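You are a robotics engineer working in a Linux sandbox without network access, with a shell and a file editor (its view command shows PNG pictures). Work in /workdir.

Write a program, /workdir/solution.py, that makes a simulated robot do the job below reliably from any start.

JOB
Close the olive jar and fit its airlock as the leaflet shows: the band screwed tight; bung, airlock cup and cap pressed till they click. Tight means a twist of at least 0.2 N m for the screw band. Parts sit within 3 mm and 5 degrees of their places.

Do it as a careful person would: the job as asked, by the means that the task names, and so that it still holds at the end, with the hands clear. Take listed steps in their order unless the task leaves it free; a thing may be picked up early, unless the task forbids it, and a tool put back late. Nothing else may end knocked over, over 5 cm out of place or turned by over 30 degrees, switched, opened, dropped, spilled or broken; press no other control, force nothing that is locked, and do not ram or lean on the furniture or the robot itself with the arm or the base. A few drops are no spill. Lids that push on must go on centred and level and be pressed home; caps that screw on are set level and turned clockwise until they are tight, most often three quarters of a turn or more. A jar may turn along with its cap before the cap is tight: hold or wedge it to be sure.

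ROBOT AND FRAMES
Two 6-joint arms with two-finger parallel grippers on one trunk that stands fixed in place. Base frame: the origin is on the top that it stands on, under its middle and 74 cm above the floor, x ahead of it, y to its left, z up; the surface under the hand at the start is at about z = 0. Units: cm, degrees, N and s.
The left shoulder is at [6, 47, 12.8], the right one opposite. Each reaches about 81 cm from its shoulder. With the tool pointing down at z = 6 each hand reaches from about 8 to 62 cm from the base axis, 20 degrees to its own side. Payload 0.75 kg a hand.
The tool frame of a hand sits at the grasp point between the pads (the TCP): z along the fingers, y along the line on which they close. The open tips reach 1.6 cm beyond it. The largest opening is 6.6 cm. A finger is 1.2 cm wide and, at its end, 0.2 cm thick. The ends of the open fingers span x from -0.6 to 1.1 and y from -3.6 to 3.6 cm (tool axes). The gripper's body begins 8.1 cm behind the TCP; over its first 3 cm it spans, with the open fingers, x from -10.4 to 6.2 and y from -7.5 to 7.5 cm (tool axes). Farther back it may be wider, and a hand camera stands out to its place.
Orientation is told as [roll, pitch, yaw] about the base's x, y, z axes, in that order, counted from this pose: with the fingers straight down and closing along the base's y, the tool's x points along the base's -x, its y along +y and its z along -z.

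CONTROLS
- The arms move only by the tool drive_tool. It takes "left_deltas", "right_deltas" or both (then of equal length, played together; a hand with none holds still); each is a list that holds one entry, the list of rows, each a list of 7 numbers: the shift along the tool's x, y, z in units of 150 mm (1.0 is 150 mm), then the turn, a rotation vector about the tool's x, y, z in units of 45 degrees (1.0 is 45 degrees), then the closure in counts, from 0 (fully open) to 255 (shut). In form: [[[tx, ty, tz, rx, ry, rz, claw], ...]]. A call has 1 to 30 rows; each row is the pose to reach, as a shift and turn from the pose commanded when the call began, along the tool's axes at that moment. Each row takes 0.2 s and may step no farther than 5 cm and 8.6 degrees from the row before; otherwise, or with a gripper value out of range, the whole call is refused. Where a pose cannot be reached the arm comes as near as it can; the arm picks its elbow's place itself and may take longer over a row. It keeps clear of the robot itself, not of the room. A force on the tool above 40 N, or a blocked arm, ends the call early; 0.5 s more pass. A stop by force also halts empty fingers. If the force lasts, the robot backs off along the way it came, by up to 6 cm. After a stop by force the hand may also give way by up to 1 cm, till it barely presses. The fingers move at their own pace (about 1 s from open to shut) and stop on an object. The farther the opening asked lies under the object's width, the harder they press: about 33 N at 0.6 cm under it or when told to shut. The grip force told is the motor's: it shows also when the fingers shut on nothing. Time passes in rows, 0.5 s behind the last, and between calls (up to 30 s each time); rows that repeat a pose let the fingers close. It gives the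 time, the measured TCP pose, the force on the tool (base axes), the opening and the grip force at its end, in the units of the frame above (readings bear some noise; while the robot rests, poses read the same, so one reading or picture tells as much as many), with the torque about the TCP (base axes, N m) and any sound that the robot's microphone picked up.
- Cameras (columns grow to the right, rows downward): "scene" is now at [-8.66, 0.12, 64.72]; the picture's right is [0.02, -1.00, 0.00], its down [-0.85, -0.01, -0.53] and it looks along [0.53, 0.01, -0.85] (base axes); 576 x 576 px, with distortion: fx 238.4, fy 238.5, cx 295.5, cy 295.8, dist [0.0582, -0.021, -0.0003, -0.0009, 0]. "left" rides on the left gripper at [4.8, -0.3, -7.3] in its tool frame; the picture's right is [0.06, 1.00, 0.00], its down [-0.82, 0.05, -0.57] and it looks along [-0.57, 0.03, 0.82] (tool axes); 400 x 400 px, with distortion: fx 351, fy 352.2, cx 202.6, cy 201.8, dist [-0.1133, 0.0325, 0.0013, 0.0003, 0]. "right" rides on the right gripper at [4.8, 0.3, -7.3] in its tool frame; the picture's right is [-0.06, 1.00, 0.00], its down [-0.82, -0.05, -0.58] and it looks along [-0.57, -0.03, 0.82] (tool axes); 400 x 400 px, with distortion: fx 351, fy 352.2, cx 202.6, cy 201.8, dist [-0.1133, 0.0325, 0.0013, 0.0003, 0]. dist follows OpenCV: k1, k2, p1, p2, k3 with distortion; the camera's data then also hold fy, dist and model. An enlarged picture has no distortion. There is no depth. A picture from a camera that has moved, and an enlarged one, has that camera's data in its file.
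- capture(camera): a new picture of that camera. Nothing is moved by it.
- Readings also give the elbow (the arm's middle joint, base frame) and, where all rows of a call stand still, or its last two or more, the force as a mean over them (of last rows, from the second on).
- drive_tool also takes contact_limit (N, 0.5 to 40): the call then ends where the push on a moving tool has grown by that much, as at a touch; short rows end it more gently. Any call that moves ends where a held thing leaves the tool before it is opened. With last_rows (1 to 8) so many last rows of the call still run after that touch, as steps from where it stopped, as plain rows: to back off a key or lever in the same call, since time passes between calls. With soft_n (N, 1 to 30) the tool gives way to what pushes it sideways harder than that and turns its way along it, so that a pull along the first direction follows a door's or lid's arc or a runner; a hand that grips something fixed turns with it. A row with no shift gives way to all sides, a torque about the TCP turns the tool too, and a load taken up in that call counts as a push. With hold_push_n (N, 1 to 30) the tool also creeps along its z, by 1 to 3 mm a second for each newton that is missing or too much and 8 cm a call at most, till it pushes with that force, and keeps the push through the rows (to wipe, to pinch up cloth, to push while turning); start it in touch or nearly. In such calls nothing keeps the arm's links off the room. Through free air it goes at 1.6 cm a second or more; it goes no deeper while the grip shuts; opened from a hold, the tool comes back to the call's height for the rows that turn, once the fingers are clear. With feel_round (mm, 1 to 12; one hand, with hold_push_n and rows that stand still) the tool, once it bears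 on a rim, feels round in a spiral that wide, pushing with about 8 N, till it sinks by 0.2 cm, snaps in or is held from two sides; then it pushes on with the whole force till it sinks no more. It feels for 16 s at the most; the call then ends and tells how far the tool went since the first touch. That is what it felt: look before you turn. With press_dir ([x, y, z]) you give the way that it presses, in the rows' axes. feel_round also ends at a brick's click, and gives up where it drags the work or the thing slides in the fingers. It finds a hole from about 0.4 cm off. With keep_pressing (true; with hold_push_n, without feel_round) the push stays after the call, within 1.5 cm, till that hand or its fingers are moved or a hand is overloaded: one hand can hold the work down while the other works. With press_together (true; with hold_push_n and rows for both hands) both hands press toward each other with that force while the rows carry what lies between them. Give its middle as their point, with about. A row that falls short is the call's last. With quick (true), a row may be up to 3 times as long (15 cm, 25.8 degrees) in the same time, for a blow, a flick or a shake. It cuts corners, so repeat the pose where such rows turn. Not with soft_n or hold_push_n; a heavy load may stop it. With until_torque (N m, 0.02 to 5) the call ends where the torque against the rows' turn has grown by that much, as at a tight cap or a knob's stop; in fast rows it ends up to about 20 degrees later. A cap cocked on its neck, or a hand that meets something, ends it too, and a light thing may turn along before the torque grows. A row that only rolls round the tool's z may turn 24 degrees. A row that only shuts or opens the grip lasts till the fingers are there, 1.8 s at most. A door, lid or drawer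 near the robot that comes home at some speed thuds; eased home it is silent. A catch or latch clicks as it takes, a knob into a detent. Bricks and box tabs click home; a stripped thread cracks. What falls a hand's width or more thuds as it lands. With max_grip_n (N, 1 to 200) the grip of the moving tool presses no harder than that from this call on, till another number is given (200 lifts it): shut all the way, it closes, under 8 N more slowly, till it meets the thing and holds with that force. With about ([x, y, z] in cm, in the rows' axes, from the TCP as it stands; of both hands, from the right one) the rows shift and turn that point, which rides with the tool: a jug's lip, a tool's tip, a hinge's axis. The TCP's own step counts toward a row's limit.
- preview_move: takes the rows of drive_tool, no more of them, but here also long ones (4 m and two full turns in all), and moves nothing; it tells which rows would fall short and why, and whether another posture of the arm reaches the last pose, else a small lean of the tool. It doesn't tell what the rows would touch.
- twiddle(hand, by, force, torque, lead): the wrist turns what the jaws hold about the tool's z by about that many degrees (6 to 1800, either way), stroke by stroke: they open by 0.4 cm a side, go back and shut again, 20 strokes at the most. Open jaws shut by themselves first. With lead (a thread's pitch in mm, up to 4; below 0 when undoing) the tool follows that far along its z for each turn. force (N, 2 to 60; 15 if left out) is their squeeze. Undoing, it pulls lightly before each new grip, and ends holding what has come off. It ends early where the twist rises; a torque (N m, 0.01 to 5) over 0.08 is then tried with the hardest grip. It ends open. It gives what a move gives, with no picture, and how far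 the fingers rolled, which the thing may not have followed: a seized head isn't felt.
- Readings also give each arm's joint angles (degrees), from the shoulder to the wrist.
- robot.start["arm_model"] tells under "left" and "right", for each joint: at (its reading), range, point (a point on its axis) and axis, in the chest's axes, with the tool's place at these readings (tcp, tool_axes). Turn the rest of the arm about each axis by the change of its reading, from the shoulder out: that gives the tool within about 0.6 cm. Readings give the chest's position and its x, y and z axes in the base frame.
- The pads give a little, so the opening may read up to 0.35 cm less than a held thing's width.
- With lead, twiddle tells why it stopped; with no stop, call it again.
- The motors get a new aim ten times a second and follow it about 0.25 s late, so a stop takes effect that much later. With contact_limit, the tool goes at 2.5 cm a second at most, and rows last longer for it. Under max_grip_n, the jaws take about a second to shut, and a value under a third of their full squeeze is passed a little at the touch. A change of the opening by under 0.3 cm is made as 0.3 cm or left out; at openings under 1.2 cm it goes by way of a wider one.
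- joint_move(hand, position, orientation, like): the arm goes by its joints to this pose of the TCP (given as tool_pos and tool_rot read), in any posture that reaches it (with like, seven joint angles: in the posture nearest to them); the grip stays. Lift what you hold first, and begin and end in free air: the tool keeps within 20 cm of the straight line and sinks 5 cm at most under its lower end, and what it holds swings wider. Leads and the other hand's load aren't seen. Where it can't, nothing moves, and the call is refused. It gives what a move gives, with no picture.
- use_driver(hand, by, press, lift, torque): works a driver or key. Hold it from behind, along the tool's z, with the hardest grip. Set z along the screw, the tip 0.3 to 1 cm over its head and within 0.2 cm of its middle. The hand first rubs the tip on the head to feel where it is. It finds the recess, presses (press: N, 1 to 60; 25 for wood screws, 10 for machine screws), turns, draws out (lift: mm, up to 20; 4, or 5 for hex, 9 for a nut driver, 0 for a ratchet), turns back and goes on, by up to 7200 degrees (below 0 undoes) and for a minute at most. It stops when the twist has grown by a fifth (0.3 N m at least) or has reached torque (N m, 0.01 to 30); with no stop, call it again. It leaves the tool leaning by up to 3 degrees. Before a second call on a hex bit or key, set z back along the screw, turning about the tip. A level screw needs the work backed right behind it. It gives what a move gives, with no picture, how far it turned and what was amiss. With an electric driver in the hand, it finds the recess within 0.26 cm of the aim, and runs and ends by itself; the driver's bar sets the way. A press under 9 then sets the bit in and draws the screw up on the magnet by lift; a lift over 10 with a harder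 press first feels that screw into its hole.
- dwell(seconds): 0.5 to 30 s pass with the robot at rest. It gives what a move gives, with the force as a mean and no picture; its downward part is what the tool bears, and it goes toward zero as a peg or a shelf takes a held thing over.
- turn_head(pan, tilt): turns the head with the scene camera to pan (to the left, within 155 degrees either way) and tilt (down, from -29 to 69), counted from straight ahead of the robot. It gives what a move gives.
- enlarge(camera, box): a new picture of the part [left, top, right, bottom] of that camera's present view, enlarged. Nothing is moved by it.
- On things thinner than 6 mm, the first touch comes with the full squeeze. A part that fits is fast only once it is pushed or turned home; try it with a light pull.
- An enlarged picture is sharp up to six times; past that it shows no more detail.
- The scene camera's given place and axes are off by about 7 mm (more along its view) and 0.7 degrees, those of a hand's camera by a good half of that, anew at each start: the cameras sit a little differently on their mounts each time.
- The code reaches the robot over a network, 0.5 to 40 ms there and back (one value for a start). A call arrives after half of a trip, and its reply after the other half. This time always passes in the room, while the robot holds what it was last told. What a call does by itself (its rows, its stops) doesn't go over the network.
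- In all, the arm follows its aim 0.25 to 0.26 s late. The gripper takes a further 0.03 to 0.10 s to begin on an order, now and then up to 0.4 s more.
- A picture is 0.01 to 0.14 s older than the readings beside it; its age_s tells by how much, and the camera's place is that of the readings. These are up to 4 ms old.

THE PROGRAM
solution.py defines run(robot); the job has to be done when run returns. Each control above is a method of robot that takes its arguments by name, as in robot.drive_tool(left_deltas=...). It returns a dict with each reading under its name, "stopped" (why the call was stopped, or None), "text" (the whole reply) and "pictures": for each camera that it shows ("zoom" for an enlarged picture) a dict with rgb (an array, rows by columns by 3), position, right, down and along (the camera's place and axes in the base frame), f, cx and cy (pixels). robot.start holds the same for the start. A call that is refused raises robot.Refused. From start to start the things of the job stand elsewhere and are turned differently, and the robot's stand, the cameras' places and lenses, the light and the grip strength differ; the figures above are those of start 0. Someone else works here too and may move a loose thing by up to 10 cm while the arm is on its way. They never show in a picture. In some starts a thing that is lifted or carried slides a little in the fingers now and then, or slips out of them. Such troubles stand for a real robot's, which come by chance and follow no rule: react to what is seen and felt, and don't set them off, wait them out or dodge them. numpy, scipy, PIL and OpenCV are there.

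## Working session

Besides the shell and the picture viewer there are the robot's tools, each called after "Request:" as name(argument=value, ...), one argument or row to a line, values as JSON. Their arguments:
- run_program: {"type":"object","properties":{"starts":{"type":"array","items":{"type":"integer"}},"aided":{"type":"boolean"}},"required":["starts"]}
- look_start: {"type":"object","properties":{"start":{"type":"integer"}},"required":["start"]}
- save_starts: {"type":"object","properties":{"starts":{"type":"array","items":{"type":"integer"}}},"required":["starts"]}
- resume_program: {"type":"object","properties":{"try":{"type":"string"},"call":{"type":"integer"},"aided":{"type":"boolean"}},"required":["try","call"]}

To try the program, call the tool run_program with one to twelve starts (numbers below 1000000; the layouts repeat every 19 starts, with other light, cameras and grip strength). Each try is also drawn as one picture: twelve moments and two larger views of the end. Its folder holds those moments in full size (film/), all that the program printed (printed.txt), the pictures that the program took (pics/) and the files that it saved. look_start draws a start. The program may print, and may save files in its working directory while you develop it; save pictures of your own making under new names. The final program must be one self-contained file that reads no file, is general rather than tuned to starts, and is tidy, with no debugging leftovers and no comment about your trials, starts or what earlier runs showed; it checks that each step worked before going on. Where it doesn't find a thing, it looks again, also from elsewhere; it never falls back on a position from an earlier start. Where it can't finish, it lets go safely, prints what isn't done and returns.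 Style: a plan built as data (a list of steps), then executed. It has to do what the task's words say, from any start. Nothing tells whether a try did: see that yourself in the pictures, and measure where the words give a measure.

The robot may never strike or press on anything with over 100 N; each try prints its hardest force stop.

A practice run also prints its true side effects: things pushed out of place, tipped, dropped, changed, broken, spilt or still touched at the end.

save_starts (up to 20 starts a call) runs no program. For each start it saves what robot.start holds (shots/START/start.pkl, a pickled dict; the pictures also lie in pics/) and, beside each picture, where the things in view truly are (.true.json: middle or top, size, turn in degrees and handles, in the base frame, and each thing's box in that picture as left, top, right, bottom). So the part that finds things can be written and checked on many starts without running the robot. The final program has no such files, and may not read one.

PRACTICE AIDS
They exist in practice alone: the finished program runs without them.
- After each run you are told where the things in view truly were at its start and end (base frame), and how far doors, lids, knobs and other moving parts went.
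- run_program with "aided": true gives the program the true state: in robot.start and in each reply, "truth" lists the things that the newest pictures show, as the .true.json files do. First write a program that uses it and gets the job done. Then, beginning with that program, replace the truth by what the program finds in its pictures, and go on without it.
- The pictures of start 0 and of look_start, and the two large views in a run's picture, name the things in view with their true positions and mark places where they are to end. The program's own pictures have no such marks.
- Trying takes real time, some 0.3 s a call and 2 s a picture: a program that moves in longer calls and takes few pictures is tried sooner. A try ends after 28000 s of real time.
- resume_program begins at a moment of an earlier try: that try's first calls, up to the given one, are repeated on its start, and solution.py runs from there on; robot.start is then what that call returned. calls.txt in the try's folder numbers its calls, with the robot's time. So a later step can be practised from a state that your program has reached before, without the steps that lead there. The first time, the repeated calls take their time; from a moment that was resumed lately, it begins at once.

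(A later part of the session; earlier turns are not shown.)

```bash
cd /workdir && cat src/a_head.py src/b_parts.py src/c_vision.py
```

```text
"""Close the olive jar and fit its airlock, in the order of the leaflet.

Every part is a surface of revolution.  Its pose is found by fitting the edges of its model to a
picture.  The hand's camera sees the held part and its seat at once, so the errors of the arm's
readings drop out of the alignment.  Units: cm, degrees, N.
"""
from contextlib import suppress
from copy import copy
from dataclasses import dataclass, field, replace
from functools import partial
from itertools import chain, product

import cv2
import numpy as np
from scipy.ndimage import map_coordinates
from scipy.spatial.transform import Rotation

UP = np.array([0.0, 0.0, 1.0])


# ---------------------------------------------------------------- geometry

def unit(v):
    v = np.asarray(v, float)
    return v / np.maximum(np.linalg.norm(v, axis=-1, keepdims=True), 1e-12)


def turn(vector):
    """Rotation matrix of a rotation vector in degrees."""
    return Rotation.from_rotvec(np.radians(vector)).as_matrix()


def turn_vector(matrix):
    return np.degrees(Rotation.from_matrix(matrix).as_rotvec())


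def angle(a, b):
    return float(np.degrees(np.arctan2(np.linalg.norm(np.cross(a, b)), np.dot(a, b))))


def swing(a, b):
    """Smallest rotation vector that takes direction a to direction b."""
    return unit(np.cross(a, b)) * angle(a, b)


def heading(degrees):
    return np.array([np.cos(np.radians(degrees)), np.sin(np.radians(degrees)), 0.0])


def slanted(slant, azimuth):
    """The direction so many degrees from upright, towards an azimuth."""
    return np.cos(np.radians(slant)) * UP + np.sin(np.radians(slant)) * heading(azimuth)


def bearing(v):
    return float(np.degrees(np.arctan2(v[1], v[0])))


def flat(v):
    return np.asarray(v, float) * (1, 1, 0)


def sideways(v):
    return float(np.hypot(v[0], v[1]))


def spread(points, reach):
    return np.vstack([points + step for step in np.vstack([np.eye(3), -np.eye(3)]) * reach])


def ramp(x, low, high):
    return np.clip((x - low) / (high - low), 0.0, 1.0)

# ---------------------------------------------------------------- the parts

@dataclass(frozen=True)
class Shape:
    """A part as it looks."""
    profile: tuple              # closed and counter-clockwise, as (radius, height)
    tint: tuple                 # logs against the table: red over green, blue over green, least brightness
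    rests: tuple = (0,)         # slants of its axis with which it can rest on a level top, the usual one first
    ovals: tuple = (0.0,)       # shares of its width by which it may give in a grip

    @property
    def radius(self):
        return max(r for r, _ in self.profile)

    @property
    def height(self):
        return max(z for _, z in self.profile)

    def foot_height(self, slant):
        """How high its foot is when it touches a level top at that slant."""
        return max(r * np.sin(np.radians(slant)) - z * np.cos(np.radians(slant)) for r, z in self.profile)


SHAPES = {
    "glass": Shape(((0, 0), (5.3, 0), (5.75, 0.5), (5.75, 11.3), (4.9, 12.9), (2.6, 14.2), (2.6, 16.5), (0, 16.5)),
                   (-0.13, 0.1, -1.6)),
    "jar": Shape(((2.27, 16.49), (2.6, 16.49), (2.6, 16.5), (2.27, 16.5)), (-0.13, 0.33, -0.35)),
    "weight": Shape(((0, 0), (1.95, 0), (2.1, 0.15), (2.1, 0.9), (0.7, 0.9), (0.7, 1.7), (0.9, 1.86), (0.9, 2.5),
                     (0.75, 2.65), (0, 2.65)),
                    (-0.42, 0.76, -1.6), (0, 127, 180)),
    "seal": Shape(((1.88, 0), (2.08, 0), (2.18, 0.1), (2.18, 0.6), (2.6, 0.6), (2.6, 0.8), (1.88, 0.8)),
                  (0.55, -0.55, -1.6), (0, 180)),
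    "lid": Shape(((0.95, 0), (1.7, 0), (1.82, 0.12), (1.82, 0.6), (2.6, 0.6), (2.6, 0.78), (1.29, 0.78), (1.29, 2.2),
                  (1.05, 2.2), (0.95, 2.1)),
                 (-0.13, 0.28, -1.6), (0, 133, 180)),
    "band": Shape(((2.72, 0), (3.0, 0), (3.0, 1.68), (2.88, 1.8), (2.2, 1.8), (2.2, 1.61), (2.72, 1.61)),
                  (0.18, -0.8, -1.6), (0, 90, 180)),
    "bung": Shape(((0.48, 0), (0.8, 0), (0.92, 0.2), (0.92, 1.2), (1.4, 1.2), (1.4, 2.5), (1.3, 2.6), (0.615, 2.6),
                   (0.48, 2.465)),
                  (1.05, 0.0, -1.6), (0, 64, 90, 180), (0.0, 0.07, 0.14, 0.2)),
    "cup": Shape(((0, 0), (0.32, 0), (0.44, 0.12), (0.44, 1.8), (1.72, 1.8), (1.8, 1.88), (1.8, 7.02), (1.67, 7.02),
                  (1.61, 6.96), (1.61, 2.0), (0, 2.0)),
                 (-0.21, 0.35, -1.6), (90, 180)),
    "float": Shape(((0.945, 0), (1.1, 0), (1.1, 3.27), (0.97, 3.4), (0, 3.4), (0, 3.2), (0.945, 3.2)),
                   (0.01, -0.98, -1.6), (0, 90, 180)),
    "cap": Shape(((1.85, 0), (2.09, 0), (2.09, 1.13), (2.02, 1.2), (0, 1.2), (0, 1.0), (1.85, 1.0)),
                 (-0.98, -0.45, -1.6), (0, 90, 180)),
}

# ---------------------------------------------------------------- vision

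class View:
    """A picture with its camera; white is the table's log colour as this camera sees it."""

    def __init__(self, picture, white=(0.18, -0.38, 5.4)):
        self.rgb = np.asarray(picture["rgb"])
        self.eye = np.array(picture["position"], float)
        u, _, v = np.linalg.svd(np.column_stack([picture[k] for k in ("right", "down", "along")]))
        self.axes = u @ v
        self.focal = np.array([picture["f"], picture.get("fy", picture["f"])], float)
        self.centre = np.array([picture["cx"], picture["cy"]], float)
        self.lens = np.array(picture.get("dist", np.zeros(5)), float)
        self.size = np.array(self.rgb.shape[1::-1])
        self.white = np.array(white)
        self.fingers = []

    def project(self, points):
        local = (np.asarray(points, float) - self.eye) @ self.axes
        xy = local[..., :2] / np.maximum(local[..., 2:], 0.1)
        x, y = xy[..., 0], xy[..., 1]
        k1, k2, p1, p2, _ = self.lens
        r2 = np.minimum(x * x + y * y, 3.0)
        gain = 1 + k1 * r2 + k2 * r2 * r2
        bent = np.stack([x * gain + 2 * p1 * x * y + p2 * (r2 + 2 * x * x),
                         y * gain + 2 * p2 * x * y + p1 * (r2 + 2 * y * y)], -1)
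        return bent * self.focal + self.centre

    def rays(self, pixels):
        xy = (np.asarray(pixels, float).reshape(-1, 1, 2) - self.centre) / self.focal
        xy = cv2.undistortPoints(xy, np.eye(3), self.lens).reshape(-1, 2)
        return unit(np.column_stack([xy, np.ones(len(xy))]) @ self.axes.T)

    def on_level(self, pixels, height):
        rays = self.rays(pixels)
        return self.eye + rays * ((height - self.eye[2]) / np.minimum(rays[:, 2:], -1e-3))

    def scale(self, point):
        """Pixels to the cm at a point."""
        return self.focal[0] / max((point - self.eye) @ self.axes[:, 2], 0.1)

    def inside(self, pixels, margin=0.0):
        return np.all((pixels >= margin) & (pixels <= self.size - 1 - margin), axis=-1)

    def around(self, points):
        """The piece of the view that holds the points."""
        pixels = np.clip(self.project(points), 0, self.size - 1).astype(int)
        low, high = np.maximum(pixels.min(0) - 8, 0), pixels.max(0) + 8
        piece = copy(self)
        piece.rgb, piece.centre = self.rgb[low[1]:high[1], low[0]:high[0]], self.centre - low
        piece.size = np.array(piece.rgb.shape[1::-1])
        piece.fingers = [(*plane, outline - np.float32(low)) for *plane, outline in self.fingers]
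        return piece

    def logs(self, blur):
        return np.log(cv2.GaussianBlur(self.rgb.astype(np.float32), (0, 0), blur) + 6.0)

    def likeness(self, logs, tint):
        """How much each pixel looks like a tint (None: like the black fingers), from 0 to 1."""
        if tint is None:
            return 1.0 - ramp(logs.max(-1), 4.45, 5.0)
        chroma = logs[..., ::2] - logs[..., 1:2] - self.white[:2]
        strength, way = np.hypot(*tint[:2]), unit(tint[:2])
        along, across = chroma @ way / strength, chroma @ (way[1], -way[0])
        width = 0.06 + 0.2 * strength * np.maximum(along, 1.0)
        return (ramp(along, 0.25, 0.6) * (1 - ramp(along, 2.0, 2.6)) * np.exp(-(across / width) ** 4 / 2)
                * ramp(logs.max(-1) - self.white[2], tint[2] - 0.4, tint[2]))

    def behind_fingers(self, points):
        hidden = np.zeros(len(points), bool)
        for normal, offset, outline in self.fingers:
            pixels = self.project(points)
            covered = [cv2.pointPolygonTest(outline, (float(u), float(v)), True) > -4 for u, v in pixels]
            hidden |= np.array(covered, bool) & (points @ normal > offset)
        return hidden


@dataclass
class Edges:
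    """Samples along a model's visible edges; side tells on which side of the picture's normal a tint lies."""
    points: np.ndarray
    tangents: np.ndarray
    tints: list
    side: np.ndarray

    def keep(self, mask):
        return Edges(self.points[mask], self.tangents[mask], self.tints, self.side[:, mask])

    def in_picture(self, view):
        pixels = view.project(self.points)
        along = unit(view.project(self.points + 0.01 * self.tangents) - pixels)
        return pixels, np.column_stack([along[:, 1], -along[:, 0]])


@dataclass
class Body:
    """Parts stacked on one axis, as (name, height of its foot), and where they stand."""
    parts: tuple
    pos: np.ndarray
    axis: np.ndarray = field(default_factory=UP.copy)
    support: float = 0.0
    squash: np.ndarray = field(default_factory=np.eye(3).copy)

    def at(self, height):
        return self.pos + height * self.axis

    @property
    def span(self):
        heights = [z + foot for name, foot in self.parts for _, z in SHAPES[name].profile]
        return min(heights), max(heights)

    @property
    def middle(self):
        return self.at(np.mean(self.span))

    @property
    def radius(self):
        return max(SHAPES[name].radius for name, _ in self.parts)

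    @property
    def slant(self):
        return angle(UP, self.axis)

    @property
    def name(self):
        return self.parts[-1][0]

    @property
    def upset(self):
        """Whether it lies otherwise than usual."""
        return abs(self.slant - SHAPES[self.parts[0][0]].rests[0]) > 20.0

    @property
    def loose(self):
        """Whether it is down on the table rather than on the jar."""
        return self.pos[2] < 8.0

    def frame(self):
        return turn(swing(UP, self.axis)) if self.axis[2] > -0.999 else np.diag([1.0, -1.0, -1.0])

    def moved(self, shift=0.0, rotation=np.eye(3), about=None):
        about = self.middle if about is None else about
        return replace(self, pos=about + rotation @ (self.pos - about) + shift, axis=rotation @ self.axis,
                       squash=rotation @ self.squash @ rotation.T)

    def moved_to(self, spot):
        return self.moved(flat(spot - self.middle))

    def hull(self):
        ring = np.array([heading(a) for a in range(0, 360, 30)]) @ self.frame().T * self.radius
        return np.vstack([ring + self.at(z) for z in self.span])

    def faces(self):
        """Rows of r, z, dr, dz and the part's number, one for each cone or ring of the surface."""
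        rows = []
        for number, (name, foot) in enumerate(self.parts):
            corners = np.array(SHAPES[name].profile, float) + (0, foot)
            steps = np.roll(corners, -1, 0) - corners
            rows += [(*c, *s, number) for c, s in zip(corners, steps) if c[0] + abs(s[0]) > 0]
        return np.array(rows)

    def cast(self, eye, rays):
        """Distance to the first hit of each ray, and the number of the part hit (-1: none)."""
        inverse = np.linalg.inv(self.squash @ self.frame())
        o, d = inverse @ (eye - self.pos), rays @ inverse.T
        r, z, dr, dz, number = self.faces().T
        dx, dy, dh = d[:, :1], d[:, 1:2], d[:, 2:]
        level = np.abs(dz) < 1e-6
        slope = dr / np.where(level, 1.0, dz)
        r0, r1 = r + slope * (o[2] - z), slope * dh
        a, b, c = dx * dx + dy * dy - r1 * r1, o[0] * dx + o[1] * dy - r0 * r1, o[0] ** 2 + o[1] ** 2 - r0 * r0
        with np.errstate(all="ignore"):
            root = np.sqrt(b * b - a * c)
            t = np.where(level, (z - o[2]) / dh, np.array([(-b - root) / a, (-b + root) / a]))
            share = np.where(level, (np.hypot(o[0] + t * dx, o[1] + t * dy) - r) / dr, (o[2] + t * dh - z) / dz)
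            t = np.where((share >= 0) & (share <= 1) & (t > 0), t, np.inf).min(0)
        nearest = t.min(1)
        return nearest, np.where(np.isfinite(nearest), number[t.argmin(1)], -1)

    def edges(self, view, others=(), margin=3):
        """Creases and contours that the view shows."""
        frame, scale = self.squash @ self.frame(), view.scale(self.middle)
        eye = np.linalg.solve(frame, view.eye - self.pos)
        pitch = max(0.05 * self.radius, 1.5 / scale)
        points, tangents = [], []
        faces = self.faces()
        for r, z, dr, dz, _ in faces:
            if r > 0:
                a = np.linspace(0, 2 * np.pi, int(2 * np.pi * r / pitch) + 6, endpoint=False)
                points.append(np.column_stack([r * np.cos(a), r * np.sin(a), np.full(len(a), z)]))
                tangents.append(np.column_stack([-np.sin(a), np.cos(a), 0 * a]))
            cosine = (r + dr / dz * (eye[2] - z)) / max(np.hypot(*eye[:2]), 1e-6) if abs(dz) > 1e-6 else 2.0
            count = int(np.hypot(dr, dz) / pitch)
            if abs(cosine) < 1 and count:
                share = (np.arange(count)[:, None] + 0.5) / count
                for sign in (1, -1):
                    out = heading(bearing(eye) + sign * np.degrees(np.arccos(cosine)))
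                    points.append((r + share * dr) * out + (z + share * dz) * UP)
                    tangents.append(np.tile(unit(dr * out + dz * UP), (count, 1)))
        points, tangents = np.vstack(points) @ frame.T + self.pos, np.vstack(tangents) @ frame.T
        distance = np.linalg.norm(points - view.eye, axis=1)
        across = unit(np.cross(tangents, points - view.eye)) * 0.004
        seen = np.maximum(*(self.cast(view.eye, unit(points + s * across - view.eye))[0] for s in (1, -1)))
        keep = (seen > distance - 0.05) & view.inside(view.project(points), margin)
        points, tangents, across, distance = points[keep], tangents[keep], across[keep] * 15, distance[keep]
        keep = ~view.behind_fingers(points)
        for other in others:
            for s in (1, -1):
                keep &= other.cast(view.eye, unit(points + s * across - view.eye))[0] > distance
        edges = Edges(points[keep], tangents[keep], [SHAPES[name].tint for name, _ in self.parts],
                      np.zeros((len(self.parts), keep.sum())))
        if keep.any():
            pixels, normals = edges.in_picture(view)
            for s in (1, -1):
                hit = self.cast(view.eye, view.rays(pixels + s * normals * 0.05 * scale))[1]
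                edges.side += s * (hit == np.arange(len(self.parts))[:, None])
        return edges


@dataclass
class Fingers:
    """The outline of the two open finger ends, as a model to be fitted like a body."""
    pos: np.ndarray
    axes: np.ndarray
    opening: float
    support: float = 0.0
    radius: float = 1.5

    @property
    def middle(self):
        return self.pos + FINGER_TIP * self.axes[:, 2]

    def moved(self, shift=0.0, rotation=np.eye(3)):
        return replace(self, pos=self.middle + rotation @ (self.pos - self.middle) + shift, axes=rotation @ self.axes)

    def corner(self, side, x, outer, back):
        """A point on a finger's long edge, so far back from the tip."""
        y = self.opening / 2 + outer * (0.2 + 0.27 * back)
        return self.pos + self.axes @ (x * (0.5 + 0.21 * back), side * y, FINGER_TIP - back)

    def edges(self, view, others=(), margin=3):
        points, tangents = [], []
        for side in (1, -1):
            outline = [self.corner(side, *c) for c in ((1, 1, 2), (1, 1, 0), (1, 0, 0), (-1, 0, 0), (-1, 0, 2.5))]
            for a, b in zip(outline, outline[1:]):
                count = int(np.linalg.norm(b - a) / 0.06)
                points.append(a + (b - a) * (np.arange(count)[:, None] + 0.5) / count)
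                tangents.append(np.tile(side * unit(b - a), (count, 1)))
        edges = Edges(np.vstack(points), np.vstack(tangents), [None], np.ones((1, sum(map(len, points)))))
        return edges.keep(view.inside(view.project(edges.points), margin))

    def shadows(self, view):
        """For each finger: the half space behind its inner face, and its outline in the view."""
        result = []
        for side in (1, -1):
            corners = [self.corner(side, x, outer, back) for x in (1, -1) for outer in (0, 1) for back in (0, 5)]
            normal = side * self.axes[:, 1]
            outline = cv2.convexHull(view.project(np.array(corners)).astype(np.float32))
            result.append((normal, self.pos @ normal + self.opening / 2 - 0.1, outline))
        return result


FINGER_TIP = 1.6


def search(view, model, reach, rise, others=()):
    """Slide the model by up to reach, and about rise in height, to where tints and edges agree best."""
    scale = view.scale(model.middle)
    edges = model.edges(view, margin=-reach * scale)
    if len(edges.points) < 10:
        return model
    shrink = min(1.0, 22.0 / (scale * min(model.radius, 2.0)))
    logs = cv2.resize(view.logs(0.5 / shrink), None, fx=shrink, fy=shrink, interpolation=cv2.INTER_LINEAR)
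    free = np.ones(logs.shape[:2], np.uint8)
    for other in others:
        rays = view.rays((np.argwhere(free < 2)[:, ::-1] + 0.5) / shrink - 0.5)
        free &= (other.cast(view.eye, rays)[1] < 0).reshape(free.shape)
    free = cv2.erode(free, np.ones((5, 5), np.uint8), borderValue=0)
    span = int(reach * scale * shrink) + 2
    pad = 2 * span + 2

    def window(image, pixel):
        u, v = np.clip(np.round(pixel).astype(int) + pad - span, 0, np.array(image.shape[::-1]) - 2 * span - 1)
        return image[v:v + 2 * span + 1, u:u + 2 * span + 1]

    gx, gy = (cv2.Sobel(logs, cv2.CV_32F, *order, scale=1.0) for order in ((1, 0), (0, 1)))
    slopes = [np.pad(free * (np.tanh(np.linalg.norm(gx * np.cos(a) + gy * np.sin(a), axis=2))
                             - 0.7 * np.tanh(np.linalg.norm(gy * np.cos(a) - gx * np.sin(a), axis=2))), pad)
              for a in np.arange(8) * np.pi / 8]
    tints = [np.pad(view.likeness(logs, tint), pad) for tint in edges.tints]
    free = np.pad(free, pad)
    ray = model.middle - view.eye
    down, right = np.mgrid[-span:span + 1, -span:span + 1] / (scale * shrink)
    depth = np.hypot(rise, 0.7 * reach)
    best, found = -np.inf, model
    count = int(depth / np.linalg.norm(ray) / 0.03) + 1
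    for farther in np.linspace(-depth, depth, 2 * count + 1):
        pixels, normals = replace(edges, points=edges.points + farther * unit(ray)).in_picture(view)
        pixels = (pixels + 0.5) * shrink - 0.5
        way = np.round(np.arctan2(normals[:, 1], normals[:, 0]) / np.pi * 8).astype(int) % 8
        score, seen = np.zeros((2, *down.shape))
        for i, pixel in enumerate(pixels):
            score += 0.6 * window(slopes[way[i]], pixel)
            seen += window(free, pixel)
            for tint, side in zip(tints, edges.side[:, i]):
                if side:
                    step = 1.5 * side * normals[i]
                    score += (window(tint, pixel + step) - window(tint, pixel - step)) * window(free, pixel)
        higher = right * view.axes[2, 0] + down * view.axes[2, 1] + farther * unit(ray)[2]
        score /= 0.75 * seen + 0.25 * len(pixels)
        score -= 0.04 * ((right ** 2 + down ** 2) / reach ** 2 + (farther / depth) ** 2 + (higher / rise) ** 2)
        v, u = np.unravel_index(score.argmax(), score.shape)
        if score[v, u] > best:
            best = score[v, u]
            pixel = view.project(model.middle) + np.array([u - span, v - span]) / shrink
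            found = model.moved(view.eye + view.rays(pixel)[0] * (np.linalg.norm(ray) + farther) - model.middle)
    return found


def nearest_edges(view, logs, edges, width):
    """For each sample: the offset along its normal to the best edge, and how far to trust it."""
    pixels, normals = edges.in_picture(view)
    steps = np.arange(-2 * width - 2.5, 2 * width + 2.6, 0.5)
    grid = pixels[:, None] + steps[:, None] * normals[:, None]
    strip = np.stack([map_coordinates(logs[..., c], (grid[..., 1], grid[..., 0]), order=1, mode="nearest")
                      for c in range(3)], -1)
    contrast = np.linalg.norm(strip[:, 4:] - strip[:, :-4], axis=2)
    slope = np.linalg.norm(np.exp(strip[:, 4:]) - np.exp(strip[:, :-4]), axis=2)
    strength = contrast / (contrast + 0.15)
    for tint, side in zip(edges.tints, edges.side):
        like = view.likeness(strip, tint)
        like = np.pad(like, ((0, 0), (4, 4)), mode="edge")
        strength += 0.7 * np.maximum(side[:, None] * (like[:, 12:] - like[:, :-12]), 0) * ramp(contrast, 0.03, 0.1)
    peak = np.zeros_like(slope, bool)
    peak[:, 1:-1] = (slope[:, 1:-1] >= slope[:, :-2]) & (slope[:, 1:-1] > slope[:, 2:])
    steps = steps[2:-2]
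    merit = peak * strength * np.exp(-0.5 * (steps / width) ** 2)
    rows, best = np.arange(len(pixels)), np.clip(merit.argmax(1), 1, len(steps) - 2)
    before, here, after = (slope[rows, best + k] for k in (-1, 0, 1))
    offset = steps[best] + np.clip(0.25 * (before - after) / np.minimum(before - 2 * here + after, -1e-9), -0.5, 0.5)
    return offset, np.minimum(strength[rows, best], 1.0) * peak[rows, best] * ramp(contrast[rows, best], 0.03, 0.08)


def refine(view, model, lean, others=(), within=1.0):
    """Fit the model to the picture's edges: its place within about so many cm, its axis within about lean degrees."""
    fine = np.clip(view.scale(model.middle) / 45.0, 0.7, 1.6)
    coarse = max(view.scale(model.middle) * min(model.radius, 2.0) / 14.0, 1.5 * fine)
    prior = np.diag(np.r_[np.ones(3) * within, [lean] * 3] ** -2.0)
    total, logs = np.zeros(6), view.logs(0.8 * fine)
    for width in np.r_[np.geomspace(coarse, 1.2 * fine, 7), [1.2 * fine] * 2]:
        edges = model.edges(view, others)
        if len(edges.points) < 10:
            return replace(model, support=0.0)
        offset, trust = nearest_edges(view, logs, edges, width)
        pixels, normals = edges.in_picture(view)
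        pull = np.column_stack([((view.project(edges.points + 0.01 * e) - pixels) * normals).sum(1) / 0.01
                                for e in np.eye(3)])
        jacobian = np.column_stack([pull, np.radians(np.cross(edges.points - model.middle, pull))])
        step = np.zeros(6)
        for _ in range(5):
            weight = trust / (1 + ((offset - jacobian @ step) / (0.6 * width)) ** 2) / (2 * fine) ** 2
            step = np.linalg.solve(jacobian.T * weight @ jacobian + prior, jacobian.T * weight @ offset - prior @ total)
        total += step
        model = model.moved(step[:3], turn(step[3:]))
    outline = np.abs(edges.side).max(0) > 0
    hits = ramp(trust, 0.2, 0.6) * (np.abs(offset) < 1.5 * fine)
    whole = np.abs(model.edges(view, margin=-1000).side).max(0).sum()
    return replace(model, support=float(hits[outline].sum() / max(outline.sum(), 0.25 * whole, 1)))


def fit(view, model, reach, rise, lean, others=()):
    guesses = (model, search(view, model, reach, rise, others))
    return max((refine(view, guess, lean, others, min(reach / 2, 1.0)) for guess in guesses), key=lambda m: m.support)


def best_fit(view, guesses, reach, lean, others=()):
    """The first guess's fit if it is a good one, else the best of them all."""
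    best = fit(view, guesses[0], reach, 0.7 * reach, 3.0, others)
    most = best.support + 0.08
    for guess in guesses:
        if most > 0.88:
            break
        body = fit(view, guess, 1.5, 1.0, lean, others)
        if body.support > most and fill(view, body, others) > 0.5:
            best, most = body, body.support
    return best


def off_thread(view, rim, lean, others):
    """The jar's rim, given a fit that may have caught on the thread under it, which looks much the same."""
    ray, level = unit(rim.middle - view.eye), rim.moved(0.0, turn(swing(rim.axis, UP)))
    guesses = [level.moved(higher * unit(UP - ray[2] * ray) + farther * ray)
               for higher in (0.2, 0.45) for farther in (-0.4, 0.3)]
    return max([rim] + [refine(view, guess, lean, others, 0.5) for guess in guesses],
               key=lambda body: body.support + fill(view, body, others) + 0.05 * (body is rim))


def fill(view, body, others=()):
    """How much of the top part's visible face has its tint."""
    corners = np.clip(view.project(body.hull()), 0, view.size - 1)
    pixels = np.stack(np.meshgrid(*np.linspace(corners.min(0), corners.max(0), 40).T), -1).reshape(-1, 2)
    rays = view.rays(pixels)
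    distance, number = body.cast(view.eye, rays)
    seen = number == len(body.parts) - 1
    for other in others:
        seen &= other.cast(view.eye, rays)[0] > distance
    seen[seen] = ~view.behind_fingers(view.eye + rays[seen] * distance[seen, None])
    u, v = np.round(pixels[seen]).astype(int).T
    return float(view.likeness(view.logs(1.5)[v, u], SHAPES[body.name].tint).sum() / max(seen.sum(), 10))


def table_white(view):
    """Log colour of the wooden top, which fills most of the bright part of the view."""
    logs = view.logs(1.5)[::4, ::4].reshape(-1, 3)
    grid = np.stack(np.meshgrid(*(np.arange(0, n, 4) for n in view.size)), -1).reshape(-1, 2)
    spots = view.on_level(grid, 0.0)
    top = (spots[:, 0] > 0) & (spots[:, 0] < 55) & (np.abs(spots[:, 1]) < 50) & (logs[:, 0] > 4.6)
    colour = np.column_stack([logs[:, ::2] - logs[:, 1:2], logs[:, 0]])
    top &= colour[:, 1] < -0.2
    return np.median(colour[top], axis=0) if top.sum() > 200 else view.white
```

```bash
cd /workdir && cat src/d_chart.py src/e_arm.py
```

```text
# ---------------------------------------------------------------- finding things on the table

CELL = 0.25
TABLE = np.stack(np.meshgrid(np.arange(-14, 68, CELL), np.arange(-66, 66, CELL), 0.0, indexing="ij"), -1)[:, :, 0]
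LEAFLET_WIDTH, LEAFLET_DEPTH, LEAFLET_HEIGHT = 42.0, 19.5, 27.0


def reshaped(mask, operation, radius):
    kernel = cv2.getStructuringElement(cv2.MORPH_ELLIPSE, (2 * int(radius / CELL) + 1,) * 2)
    return cv2.morphologyEx(mask.astype(np.uint8), operation, kernel) > 0


def patches(mask, least, most=np.inf):
    """The connected patches of a mask whose area lies in that range, the largest first."""
    labels = cv2.connectedComponents(mask.astype(np.uint8))[1]
    areas = np.bincount(labels.ravel()) * CELL ** 2
    return [labels == k for k in np.argsort(-areas) if k and least < areas[k] < most]


class Chart:
    """The table top as one view shows it; bulk is what is neither wood nor small enough to be a part."""

    def __init__(self, view):
        self.view = view
        pixels = view.project(TABLE).astype(np.float32)
        self.seen = view.inside(pixels, 2) & ((TABLE - view.eye) @ view.axes[:, 2] > 5.0)
        self.logs = cv2.remap(view.logs(1.0), pixels, None, cv2.INTER_LINEAR)
        self.red, self.blue = np.moveaxis(self.logs[..., ::2] - self.logs[..., 1:2] - view.white[:2], -1, 0)
        self.light = self.logs[..., 0] - view.white[2]
        wood = self.seen & (np.abs(self.red) < 0.16) & (np.abs(self.blue) < 0.18) & (self.light > -0.5)
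        self.wood = np.any(patches(reshaped(wood, cv2.MORPH_OPEN, 0.5), 60.0) + [np.zeros_like(wood)], axis=0)
        self.bulk = reshaped(~self.wood, cv2.MORPH_OPEN, 4.0)

    def lifted(self, point, height):
        """Where the view's ray to a point has that height."""
        eye = self.view.eye
        return eye + (point - eye) * (height - eye[2]) / (point[2] - eye[2])

    def resting(self, name, slant, azimuth, point):
        """The part resting on the table with its middle in the direction of a point."""
        body = Body(((name, 0.0),), SHAPES[name].foot_height(slant) * UP, slanted(slant, azimuth))
        return body.moved(self.lifted(point, body.middle[2]) - body.middle)

    def identify(self, name, patch):
        """The attitude and place in which the part explains a patch best; its support tells how well."""
        point, near = TABLE[patch].mean(0), reshaped(patch, cv2.MORPH_DILATE, 3.0) & self.seen
        view = self.view.around(spread(self.lifted(point, 1.5)[None], 7.5))

        def overlap(body):
            covered = body.cast(view.eye, unit(TABLE[near] - view.eye))[1] >= 0
            return (covered & patch[near]).sum() / (covered | patch[near]).sum()

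        found = []
        for slant in SHAPES[name].rests:
            lying = bool(slant % 180)
            guesses = [self.resting(name, slant, azimuth, point) for azimuth in range(0, 360, 30 if lying else 360)]
            for guess in sorted(guesses, key=overlap)[-4:]:
                if overlap(guess) > 0.3:
                    body = fit(view, guess, 1.2, 1.0, 10.0 if lying else 1.0)
                    merit = (body.support + overlap(body)) / 2 - 0.06 * guess.upset
                    found.append(replace(self.resting(name, slant, bearing(body.axis), body.middle), support=merit))
            if any(body.support > 0.85 for body in found):
                break
        return max(found, key=lambda body: body.support, default=None)

    def parts(self, names, jar, top):
        """All that may be one of the named parts, leaving out the jar's neck and what is on it up to a height."""
        free = ~self.bulk
        for height in np.linspace(14.5, top, 10):
            middle = self.lifted(jar.at(height), 0.0)
            free &= np.linalg.norm(TABLE - middle, axis=2) > 2.6 * self.view.eye[2] / (self.view.eye[2] - height)
        found = []
        for name in names:
            like = (self.view.likeness(self.logs, SHAPES[name].tint) > 0.5) & free
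            found += [self.identify(name, patch) for patch in patches(reshaped(like, cv2.MORPH_CLOSE, 0.5), 3.0, 60.0)[:3]]
        return [body for body in found if body and body.support > 0.68]

    def jars(self, known):
        """All that may be the jar: the outline of its glass round a patch of dark olives or a known place."""
        olives = self.seen & (self.light < -0.55) & (np.abs(self.blue) < 0.25) & (np.abs(self.red + 0.13) < 0.17)
        olives = reshaped(reshaped(olives, cv2.MORPH_CLOSE, 1.0), cv2.MORPH_OPEN, 3.0)
        places = [flat(self.lifted(TABLE[patch].mean(0), 9.0)) for patch in patches(olives, 50.0, 400.0)
                  if self.seen[reshaped(patch, cv2.MORPH_DILATE, 2.0)].all() and np.median(self.red[patch]) < -0.05]
        found = []
        for place in places + known:
            guess = Body((("glass", 0.0),), place)
            if self.view.inside(self.view.project(guess.hull())).mean() > 0.9:
                glass = fit(self.view.around(spread(guess.hull(), 5.0)), guess, 3.5, 1.5, 0.1)
                found.append(Body((("jar", 0.0),), flat(self.lifted(glass.at(16.5), 16.5)), support=glass.support))
        return [jar for jar in found if jar.support > 0.55]

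    def holder(self):
        """The wooden block, told by its dark hole, as a column."""
        for patch in patches(self.seen & (self.light < -0.6), 0.3, 3.0):
            ring = reshaped(patch, cv2.MORPH_DILATE, 1.75) & ~reshaped(patch, cv2.MORPH_DILATE, 0.75)
            if self.wood[ring].mean() > 0.85 and np.median(self.red[ring]) > 0.03:
                return [(*self.lifted(TABLE[patch].mean(0), 2.2)[:2], 4.6, 2.2)]
        return []

    def leaflet(self):
        """The tent of white card behind its front edge, as columns."""
        paper = self.bulk & self.seen & (self.blue > 0.12) & (self.light > -0.35)
        for patch in patches(reshaped(reshaped(paper, cv2.MORPH_CLOSE, 2.0), cv2.MORPH_OPEN, 3.0), 100.0)[:1]:
            hull = cv2.approxPolyDP(cv2.convexHull(np.float32(TABLE[patch][:, :2])), 1.0, True)[:, 0]
            corners = np.column_stack([hull, np.zeros(len(hull))])
            sides = np.roll(corners, -1, 0) - corners
            front = np.argmax((np.cross(UP, sides) * unit(flat(corners - self.view.eye))).sum(1))
            middle, along = corners[front] + sides[front] / 2, unit(sides[front])
            half = max(LEAFLET_WIDTH - np.linalg.norm(sides[front]) / 2 - 3.0, LEAFLET_WIDTH / 2)
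            return [(*(middle + a * along + share * LEAFLET_DEPTH * np.cross(UP, along))[:2], 1.5,
                     LEAFLET_HEIGHT * min(1.15 - abs(2 * share - 1), 1.0))
                    for a in np.linspace(-half, half, 20) for share in np.linspace(0.05, 0.95, 7)]
        return []


def sorted_out(candidates):
    """The best candidate for each part, no two of them in one place."""
    things = {}
    for body in sorted(candidates, key=lambda body: -body.support):
        if all(np.linalg.norm(body.middle - other.middle) > 2.5 for other in things.values()):
            things.setdefault(body.name, body)
    return things

# ---------------------------------------------------------------- the arms

TOOL_DOWN = np.diag([-1.0, 1.0, -1.0])
UPPER_ARM, FOREARM, HAND_LENGTH, WRIST_REACH = np.array([6.0, 0.0, 30.0]), 30.0, 20.0, 60.3
JOINT_LOW = np.array([-173.0, -102.0, 20.0, -173.0, 5.0, -173.0])
JOINT_HIGH = np.array([173.0, 68.0, 172.0, 173.0, 124.0, 173.0])
JOINT_SLACK = np.array([1.1, 2.8, 1.7, 1.5, 1.5, 1.5])
JOINT_STIFFNESS = np.array([43.0, 265.0, 227.0, 10.0, 37.0, 10.0])
SHOULDER, ELBOW = 1, 2
FULL_OPENING = 6.6


class Trouble(Exception):
    """Something did not go as it should."""


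def confirmed(body, least=0.5):
    if body.support < least:
        raise Trouble(f"the {body.name} is not where it was expected")
    return body


def tool_axes(azimuth, tilt):
    """Fingers down, leaning by tilt towards the azimuth; they close across it, the camera trails."""
    return turn((0, 0, azimuth)) @ turn((0, -tilt, 0)) @ TOOL_DOWN


def frame_round(pixels, size, least):
    """A square box inside the picture that holds the pixels."""
    low, high = np.clip(pixels.min(0), 0, size), np.clip(pixels.max(0), 0, size)
    side = int(np.clip((high - low).max(), least, size.min()))
    corner = np.clip((low + high - side) / 2, 0, size - side).astype(int)
    return [int(v) for v in (*corner, *(corner + side))]


class Arm:
    """Kinematics of one arm; lean is how the tool truly stands against its reading, in the arm's plane."""

    def __init__(self, side, shoulder):
        self.side, self.shoulder = side, np.array(shoulder, float)
        self.sense = -1.0 if side == "left" else 1.0
        self.lean = np.zeros(3)
        self.caution = 0.0              # more room that plans leave it, once it has fallen short of a pose

    def fall_short(self):
        self.caution = min(self.caution + 1.0, 3.0)
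        raise Trouble(f"the {self.side} arm does not reach its goal")

    def plane(self, pos):
        return turn((0, 0, bearing(pos - self.shoulder)))

    def lean_at(self, pos):
        return turn(self.plane(pos) @ self.lean)

    def chain(self, q):
        """Elbow, wrist, TCP, tool axes and the six joint axes."""
        waist = turn((0, 0, self.sense * q[0]))
        elbow = self.shoulder + waist @ turn((0, q[1], 0)) @ UPPER_ARM
        forearm = waist @ turn((0, q[1] + q[2], 0)) @ turn((0, 0, self.sense * q[3]))
        wrist = elbow + FOREARM * forearm[:, 2]
        axes = forearm @ turn((0, q[4], 0)) @ turn((0, 0, self.sense * q[5]))
        hinges = [self.sense * UP, waist[:, 1], waist[:, 1], self.sense * forearm[:, 2], forearm[:, 1],
                  self.sense * axes[:, 2]]
        tcp = wrist + HAND_LENGTH * axes[:, 2]
        return elbow, wrist, tcp, self.lean_at(tcp) @ axes, np.array(hinges)

    def forward(self, q):
        return self.chain(q)[2:4]

    def jacobian(self, q):
        """Shift (cm) and turn (degrees) of the TCP for a degree of each joint."""
        elbow, wrist, tcp, _, hinges = self.chain(q)
        pivots = np.array([self.shoulder, self.shoulder, elbow, wrist, wrist, wrist])
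        return np.column_stack([np.radians(np.cross(hinges, tcp - pivots)), hinges]).T

    def reach(self, pos, axes):
        """From the shoulder to the wrist, as the readings have it."""
        return pos - HAND_LENGTH * self.lean_at(pos).T @ axes[:, 2] - self.shoulder

    def inverse(self, pos, axes, spare=0.0):
        """Joint angles with the elbow up, or None unless the pose is in reach with so many cm to spare."""
        reach, axes = self.reach(pos, axes), self.lean_at(pos).T @ axes
        upper, distance = np.linalg.norm(UPPER_ARM), np.linalg.norm(reach)
        if not 5.0 < distance < WRIST_REACH - spare:
            return None
        crook = angle(UP, UPPER_ARM)
        bend = np.degrees(np.arccos((distance ** 2 - upper ** 2 - FOREARM ** 2) / (2 * upper * FOREARM)))
        lift = np.degrees(np.arccos((distance ** 2 + upper ** 2 - FOREARM ** 2) / (2 * upper * distance)))
        q = [self.sense * bearing(reach), angle(UP, reach) - lift - crook, bend + crook]
        rest = (turn((0, 0, bearing(reach))) @ turn((0, q[1] + q[2], 0))).T @ axes
        q += [self.sense * bearing(rest[:, 2]), angle(UP, rest[:, 2]), self.sense * bearing(rest[2] * (-1, 1, 0))]
        q, margin = np.array(q), min(3 * spare, 7.0)
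        return q if np.all((q >= JOINT_LOW + margin) & (q <= JOINT_HIGH - margin)) else None

    def drawn_in(self, pos, axes, spare):
        """The pose, shifted level towards the shoulder if it is not in reach with so many cm to spare."""
        reach = self.reach(pos, axes)
        most = np.sqrt(max((WRIST_REACH - spare) ** 2 - reach[2] ** 2, 0.0))
        return pos - max(sideways(reach) - most, 0.0) * unit(flat(reach)), axes

    def glide(self, pose, point, step, count, resting):
        """Poses that shift and turn a point of the tool by equal steps, as well as may be with some joints at rest.

        The big joints have so much friction that they would not follow small changes anyway."""
        q, poses = self.inverse(*pose), []
        if q is None:
            self.fall_short()
        lever, moving = (point - pose[0]) @ pose[1], np.delete(np.arange(6), resting)
        for _ in range(4 * count):
            axes, jacobian = self.forward(q)[1], self.jacobian(q)
            jacobian[:3] += np.radians(np.cross(jacobian[3:].T, axes @ lever).T)
            weight = np.diag([1.0, 1.0, 1.0 if len(moving) > 4 else 0.0, 0.0, 0.0, 0.0])
            weight[3:, 3:] = 0.1 * (np.eye(3) - 0.95 * np.outer(axes[:, 1], axes[:, 1]))
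            q[moving] += np.linalg.lstsq(weight @ jacobian[:, moving], weight @ step / 4, rcond=1e-4)[0]
            poses.append(self.forward(q))
        return poses[3::4]

    def reaching(self, point, axes, at=(0.0, 0.0, 0.0)):
        """A pose that has the point at that place of the tool's frame, tilted as little as the arm needs."""
        for tilt in sorted(range(-30, 64, 3), key=abs):
            tilted = turn(-tilt * self.plane(point)[:, 1]) @ axes
            if self.inverse(point - tilted @ at, tilted, 2.5) is not None:
                return point - tilted @ at, tilted
        return point - axes @ at, axes


def line(start, goal, step):
    """Poses along the straight way between two poses."""
    shift, rotation = goal[0] - start[0], turn_vector(goal[1] @ start[1].T)
    count = int(max(np.linalg.norm(shift) / step, np.linalg.norm(rotation) / min(7.0, 5 * step))) + 1
    return [(start[0] + shift * k / count, turn(rotation * k / count) @ start[1]) for k in range(1, count + 1)]


class Hand(Arm):
    """One arm with its gripper and camera; load is what it holds, in the tool's frame."""

    def __init__(self, link, side):
        start = link.robot.start
        super().__init__(side, np.add(start["arm_model"][side]["point"][1], start["chest position"]))
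        self.link, self.claw, self.load = link, 0.0, None
        self.strain = np.zeros(6)
        self.camera = View(start["pictures"][side])
        self.camera.eye = (self.camera.eye - self.pos) @ self.axes
        self.camera.axes = self.axes.T @ self.camera.axes
        self.mount, self.calibrated = np.zeros(3), False
        rest = flat(self.shoulder) + (22.0, 4.0 * self.sense, 32.0)
        self.home = rest, tool_axes(bearing(rest - self.shoulder), 0.0)

    def reading(self, name):
        return self.link.state[f"{self.side}_{name}"]

    @property
    def pos(self):
        return np.array(self.reading("tool_pos"), float)

    @property
    def read_axes(self):
        return Rotation.from_euler("xyz", self.reading("tool_rot"), degrees=True).as_matrix() @ TOOL_DOWN

    @property
    def axes(self):
        return self.lean_at(self.pos) @ self.read_axes

    @property
    def pose(self):
        return self.pos, self.axes

    @property
    def joints(self):
        return np.delete(np.array(self.reading("joint angles"), float), 2)

    @property
    def opening(self):
        return float(self.reading("grip_width"))

    @property
    def parked(self):
        return np.linalg.norm(self.pos - self.home[0]) < 4.0

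    @property
    def held(self):
        return self.load and self.load.moved(self.pos, self.axes, np.zeros(3))

    @held.setter
    def held(self, body):
        self.load = body and body.moved(-self.pos, self.axes.T, self.pos)

    # -- moving

    def play(self, poses, **options):
        """Run through poses, told against the present reading; gives the last reply.

        The arm is never stretched out fully, for its elbow could swing through and stay there."""
        now, *reaches = (np.linalg.norm(self.reach(*pose)) for pose in (self.pose, *poses))
        if max(reaches) > max(now + 0.1, WRIST_REACH - 0.6):
            self.fall_short()
        poses = [(self.pos, self.read_axes)] + [(pos, self.lean_at(pos).T @ axes) for pos, axes in poses]
        for first in range(0, len(poses) - 1, 30):
            pos, axes = poses[first]
            rows = [[*(axes.T @ (p - pos) / 15.0), *(turn_vector(axes.T @ a) / 45.0), self.claw]
                    for p, a in poses[first + 1:first + 31]]
            reply = self.link.call("drive_tool", **{self.side + "_deltas": [np.array(rows).tolist()]}, **options)
            if reply["stopped"]:
                self.strain[:] = 0.0
                if "left the tool" in reply["stopped"]:
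                    self.load = None
                    raise Trouble(f"the {self.side} hand has lost what it held")
                if not {"contact_limit", "until_torque", "feel_round"} & set(options):
                    raise Trouble(f"the {self.side} arm {reply['stopped']}")
                break
            if "out of reach" in reply["text"]:
                self.fall_short()
        return reply

    def shift(self, shift, step=1.5, **options):
        return self.play(line(self.pose, (self.pos + shift, self.axes), step), **options)

    def stroke(self, pos, axes):
        """Come down on a pose with every joint sliding the same way each time, so that friction repeats."""
        q = self.inverse(pos, axes)
        jacobian = self.jacobian(self.joints if q is None else q)
        way = np.where(np.linalg.lstsq(jacobian, np.r_[-UP, 0, 0, 0], rcond=1e-3)[0] < -0.5, -1.0, 1.0)
        way[SHOULDER] = 1.0
        way[3] = -1.0 if jacobian[:3, 0] @ jacobian[:3, 3] > 0 else 1.0
        back = -jacobian @ (way * JOINT_SLACK)
        high = self.drawn_in(pos + flat(back[:3]) + max(back[2], 2.0) * UP, turn(back[3:]) @ axes, 1.5)
        self.play(line(self.pose, high, 2.5) + [high] + line(high, (pos, axes), 0.8))

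    def settle(self, pos, axes, within):
        """Stroke until the reading is that near to the pose, sideways."""
        for _ in range(6):
            self.stroke(pos, axes)
            if sideways(pos - self.pos) < within and abs(pos[2] - self.pos[2]) < 0.5:
                break
            within *= 1.15

    def bear_down(self, depth, force=0.0):
        """Go straight down, then wind up the soft joints just so that they push straight down with a force."""
        down, count = np.r_[-UP, 0, 0, 0], int(abs(depth) / 0.35) + 1
        rising = np.linalg.lstsq(self.jacobian(self.joints), down, rcond=1e-3)[0][SHOULDER] < 0
        point = self.held.middle if self.load else self.fingers().middle
        way = self.glide(self.pose, point, down * depth / count, count, [SHOULDER] if rising else [])
        q = self.inverse(*way[-1])
        q = self.joints if q is None else q
        torque = np.degrees(self.jacobian(q)[2]) / 100.0 * -force
        aim = q + np.degrees(torque / JOINT_STIFFNESS)
        self.play(way + line(way[-1], self.forward(aim), 0.5))
        self.strain += aim - self.joints

    def nudge(self, shift):
        """Shift the tool by a few mm, adding to the command until the joints' friction gives way."""
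        goal = self.pos + shift
        for _ in range(8):
            if (goal - self.pos) @ unit(shift) > 0.04:
                self.shift(0.6 * flat(goal - self.pos), 0.1)

    def feel(self, width):
        """Push down lightly and feel round in a spiral of so many mm until the tool sinks."""
        self.play([self.pose] * 2, hold_push_n=5.0, feel_round=width, press_dir=(-UP @ self.read_axes).tolist())

    def twist(self, point, degrees, torque):
        """Turn clockwise about a point, up to a torque; gives how far it went."""
        before = bearing(self.axes[:, 1])
        way = self.glide(self.pose, point, np.r_[0, 0, 0, -UP * degrees / 30], 30, [SHOULDER, ELBOW])
        stopped = self.play(way, until_torque=torque)["stopped"]
        return (before - bearing(self.axes[:, 1]) + 90.0) % 360.0 - 90.0, bool(stopped)

    def ease(self):
        """Take back what the command has gone beyond the touch."""
        pos, axes = self.forward(self.joints - self.strain)
        self.strain[:] = 0.0
        self.play(line(self.pose, self.drawn_in(pos + 0.3 * UP, axes, 1.0), 0.8))

    def retreat(self):
        """Get clear of whatever the hand is at, as well as the arm can."""
        with suppress(Trouble):
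            if not self.load:
                self.let_go(0.6)
        with suppress(Trouble):
            self.ease()
        with suppress(Trouble):
            rise = np.clip(35.0 - self.pos[2], 0.0, 4.0) * UP
            self.play(line(self.pose, self.reaching(*self.drawn_in(self.pos + rise, self.axes, 2.6)), 1.5))

    def grip(self, opening, force=200.0):
        self.claw = float(np.clip(255.0 * (1 - opening / FULL_OPENING), 0, 255))
        self.play([self.pose] * 2, max_grip_n=force)

    def let_go(self, by):
        self.load = None
        self.grip(min(self.opening + by, FULL_OPENING))

    # -- looking

    def fingers(self):
        return Fingers(self.pos, self.axes, self.opening)

    def view(self, points=None):
        """A picture from the hand, enlarged round the given points."""
        box = None
        if points is not None:
            box = frame_round(self.camera.project((points - self.pos) @ self.axes - self.mount), self.camera.size, 100)
        view = View(self.link.picture(self.side, box), self.camera.white)
        lean = self.lean_at(self.pos)
        view.eye = self.pos + lean @ (view.eye - self.pos) + self.axes @ self.mount
        view.axes = lean @ view.axes
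        view.fingers = self.fingers().shadows(view)
        return view

    def calibrate(self):
        """Learn the camera's colour cast from the table, and its true place from the open fingers."""
        view = self.view()
        self.camera.white = view.white = table_white(view)
        found = fit(view, self.fingers(), 1.8, 2.5, 0.5)
        if found.support > 0.6:
            self.mount -= (found.pos - self.pos) @ self.axes
        self.calibrated = True

    def refit_load(self, view, others=()):
        """Measure anew how the part sits in the fingers, in which it may have given way, slid or swung."""
        pads, hinge = self.pos + (FINGER_TIP - 0.4) * self.axes[:, 2], self.axes[:, 1]
        ovals, bulge = SHAPES[self.load.name].ovals, np.cross(hinge, self.held.axis)
        if len(ovals) > 1:
            give = 0.55 * np.outer(bulge, bulge) - np.outer(hinge, hinge)
            shapes = [replace(self.held, squash=np.eye(3) + oval * give) for oval in ovals]
            self.held = max(shapes, key=lambda body: fit(view, body, 0.7, 0.5, 3.0, others).support)
        guesses = [self.held.moved(0.0, turn(swung * hinge), pads) for swung in (0, 13, -13, 26, -26, 40, -40)]
        body = best_fit(view, guesses, 0.7, 8.0, others)
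        if np.linalg.norm(body.middle - self.held.middle) > 2.5:
            raise Trouble(f"the {body.name} is not in the {self.side} hand")
        self.held = confirmed(body, 0.35 if fill(view, body, others) > 0.8 else 0.55)
        return self.held

    def level(self, body):
        """Learn the tool's lean from a body that is known to rest as usual; gives the body set right."""
        correction = swing(body.axis, slanted(SHAPES[body.parts[0][0]].rests[0], bearing(body.axis)))
        self.lean += correction @ self.plane(self.pos)
        return body.moved(0.0, turn(correction), self.pos)


class Link:
    """The robot, with its latest readings."""

    def __init__(self, robot):
        self.robot, self.state, self.clicks = robot, dict(robot.start), 0
        self.hands = [Hand(self, side) for side in ("left", "right")]

    def call(self, name, **arguments):
        try:
            reply = getattr(self.robot, name)(**arguments)
        except self.robot.Refused as refusal:
            raise Trouble(f"the robot refused: {refusal}") from refusal
        self.state.update(reply)
        self.clicks += any(text.startswith("heard") and "snap" in text for text in reply["text"].splitlines())
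        return reply

    def picture(self, camera, box=None):
        if box is None:
            return self.call("capture", camera=camera)["pictures"][camera]
        return self.call("enlarge", camera=camera, box=box)["pictures"]["zoom"]
```

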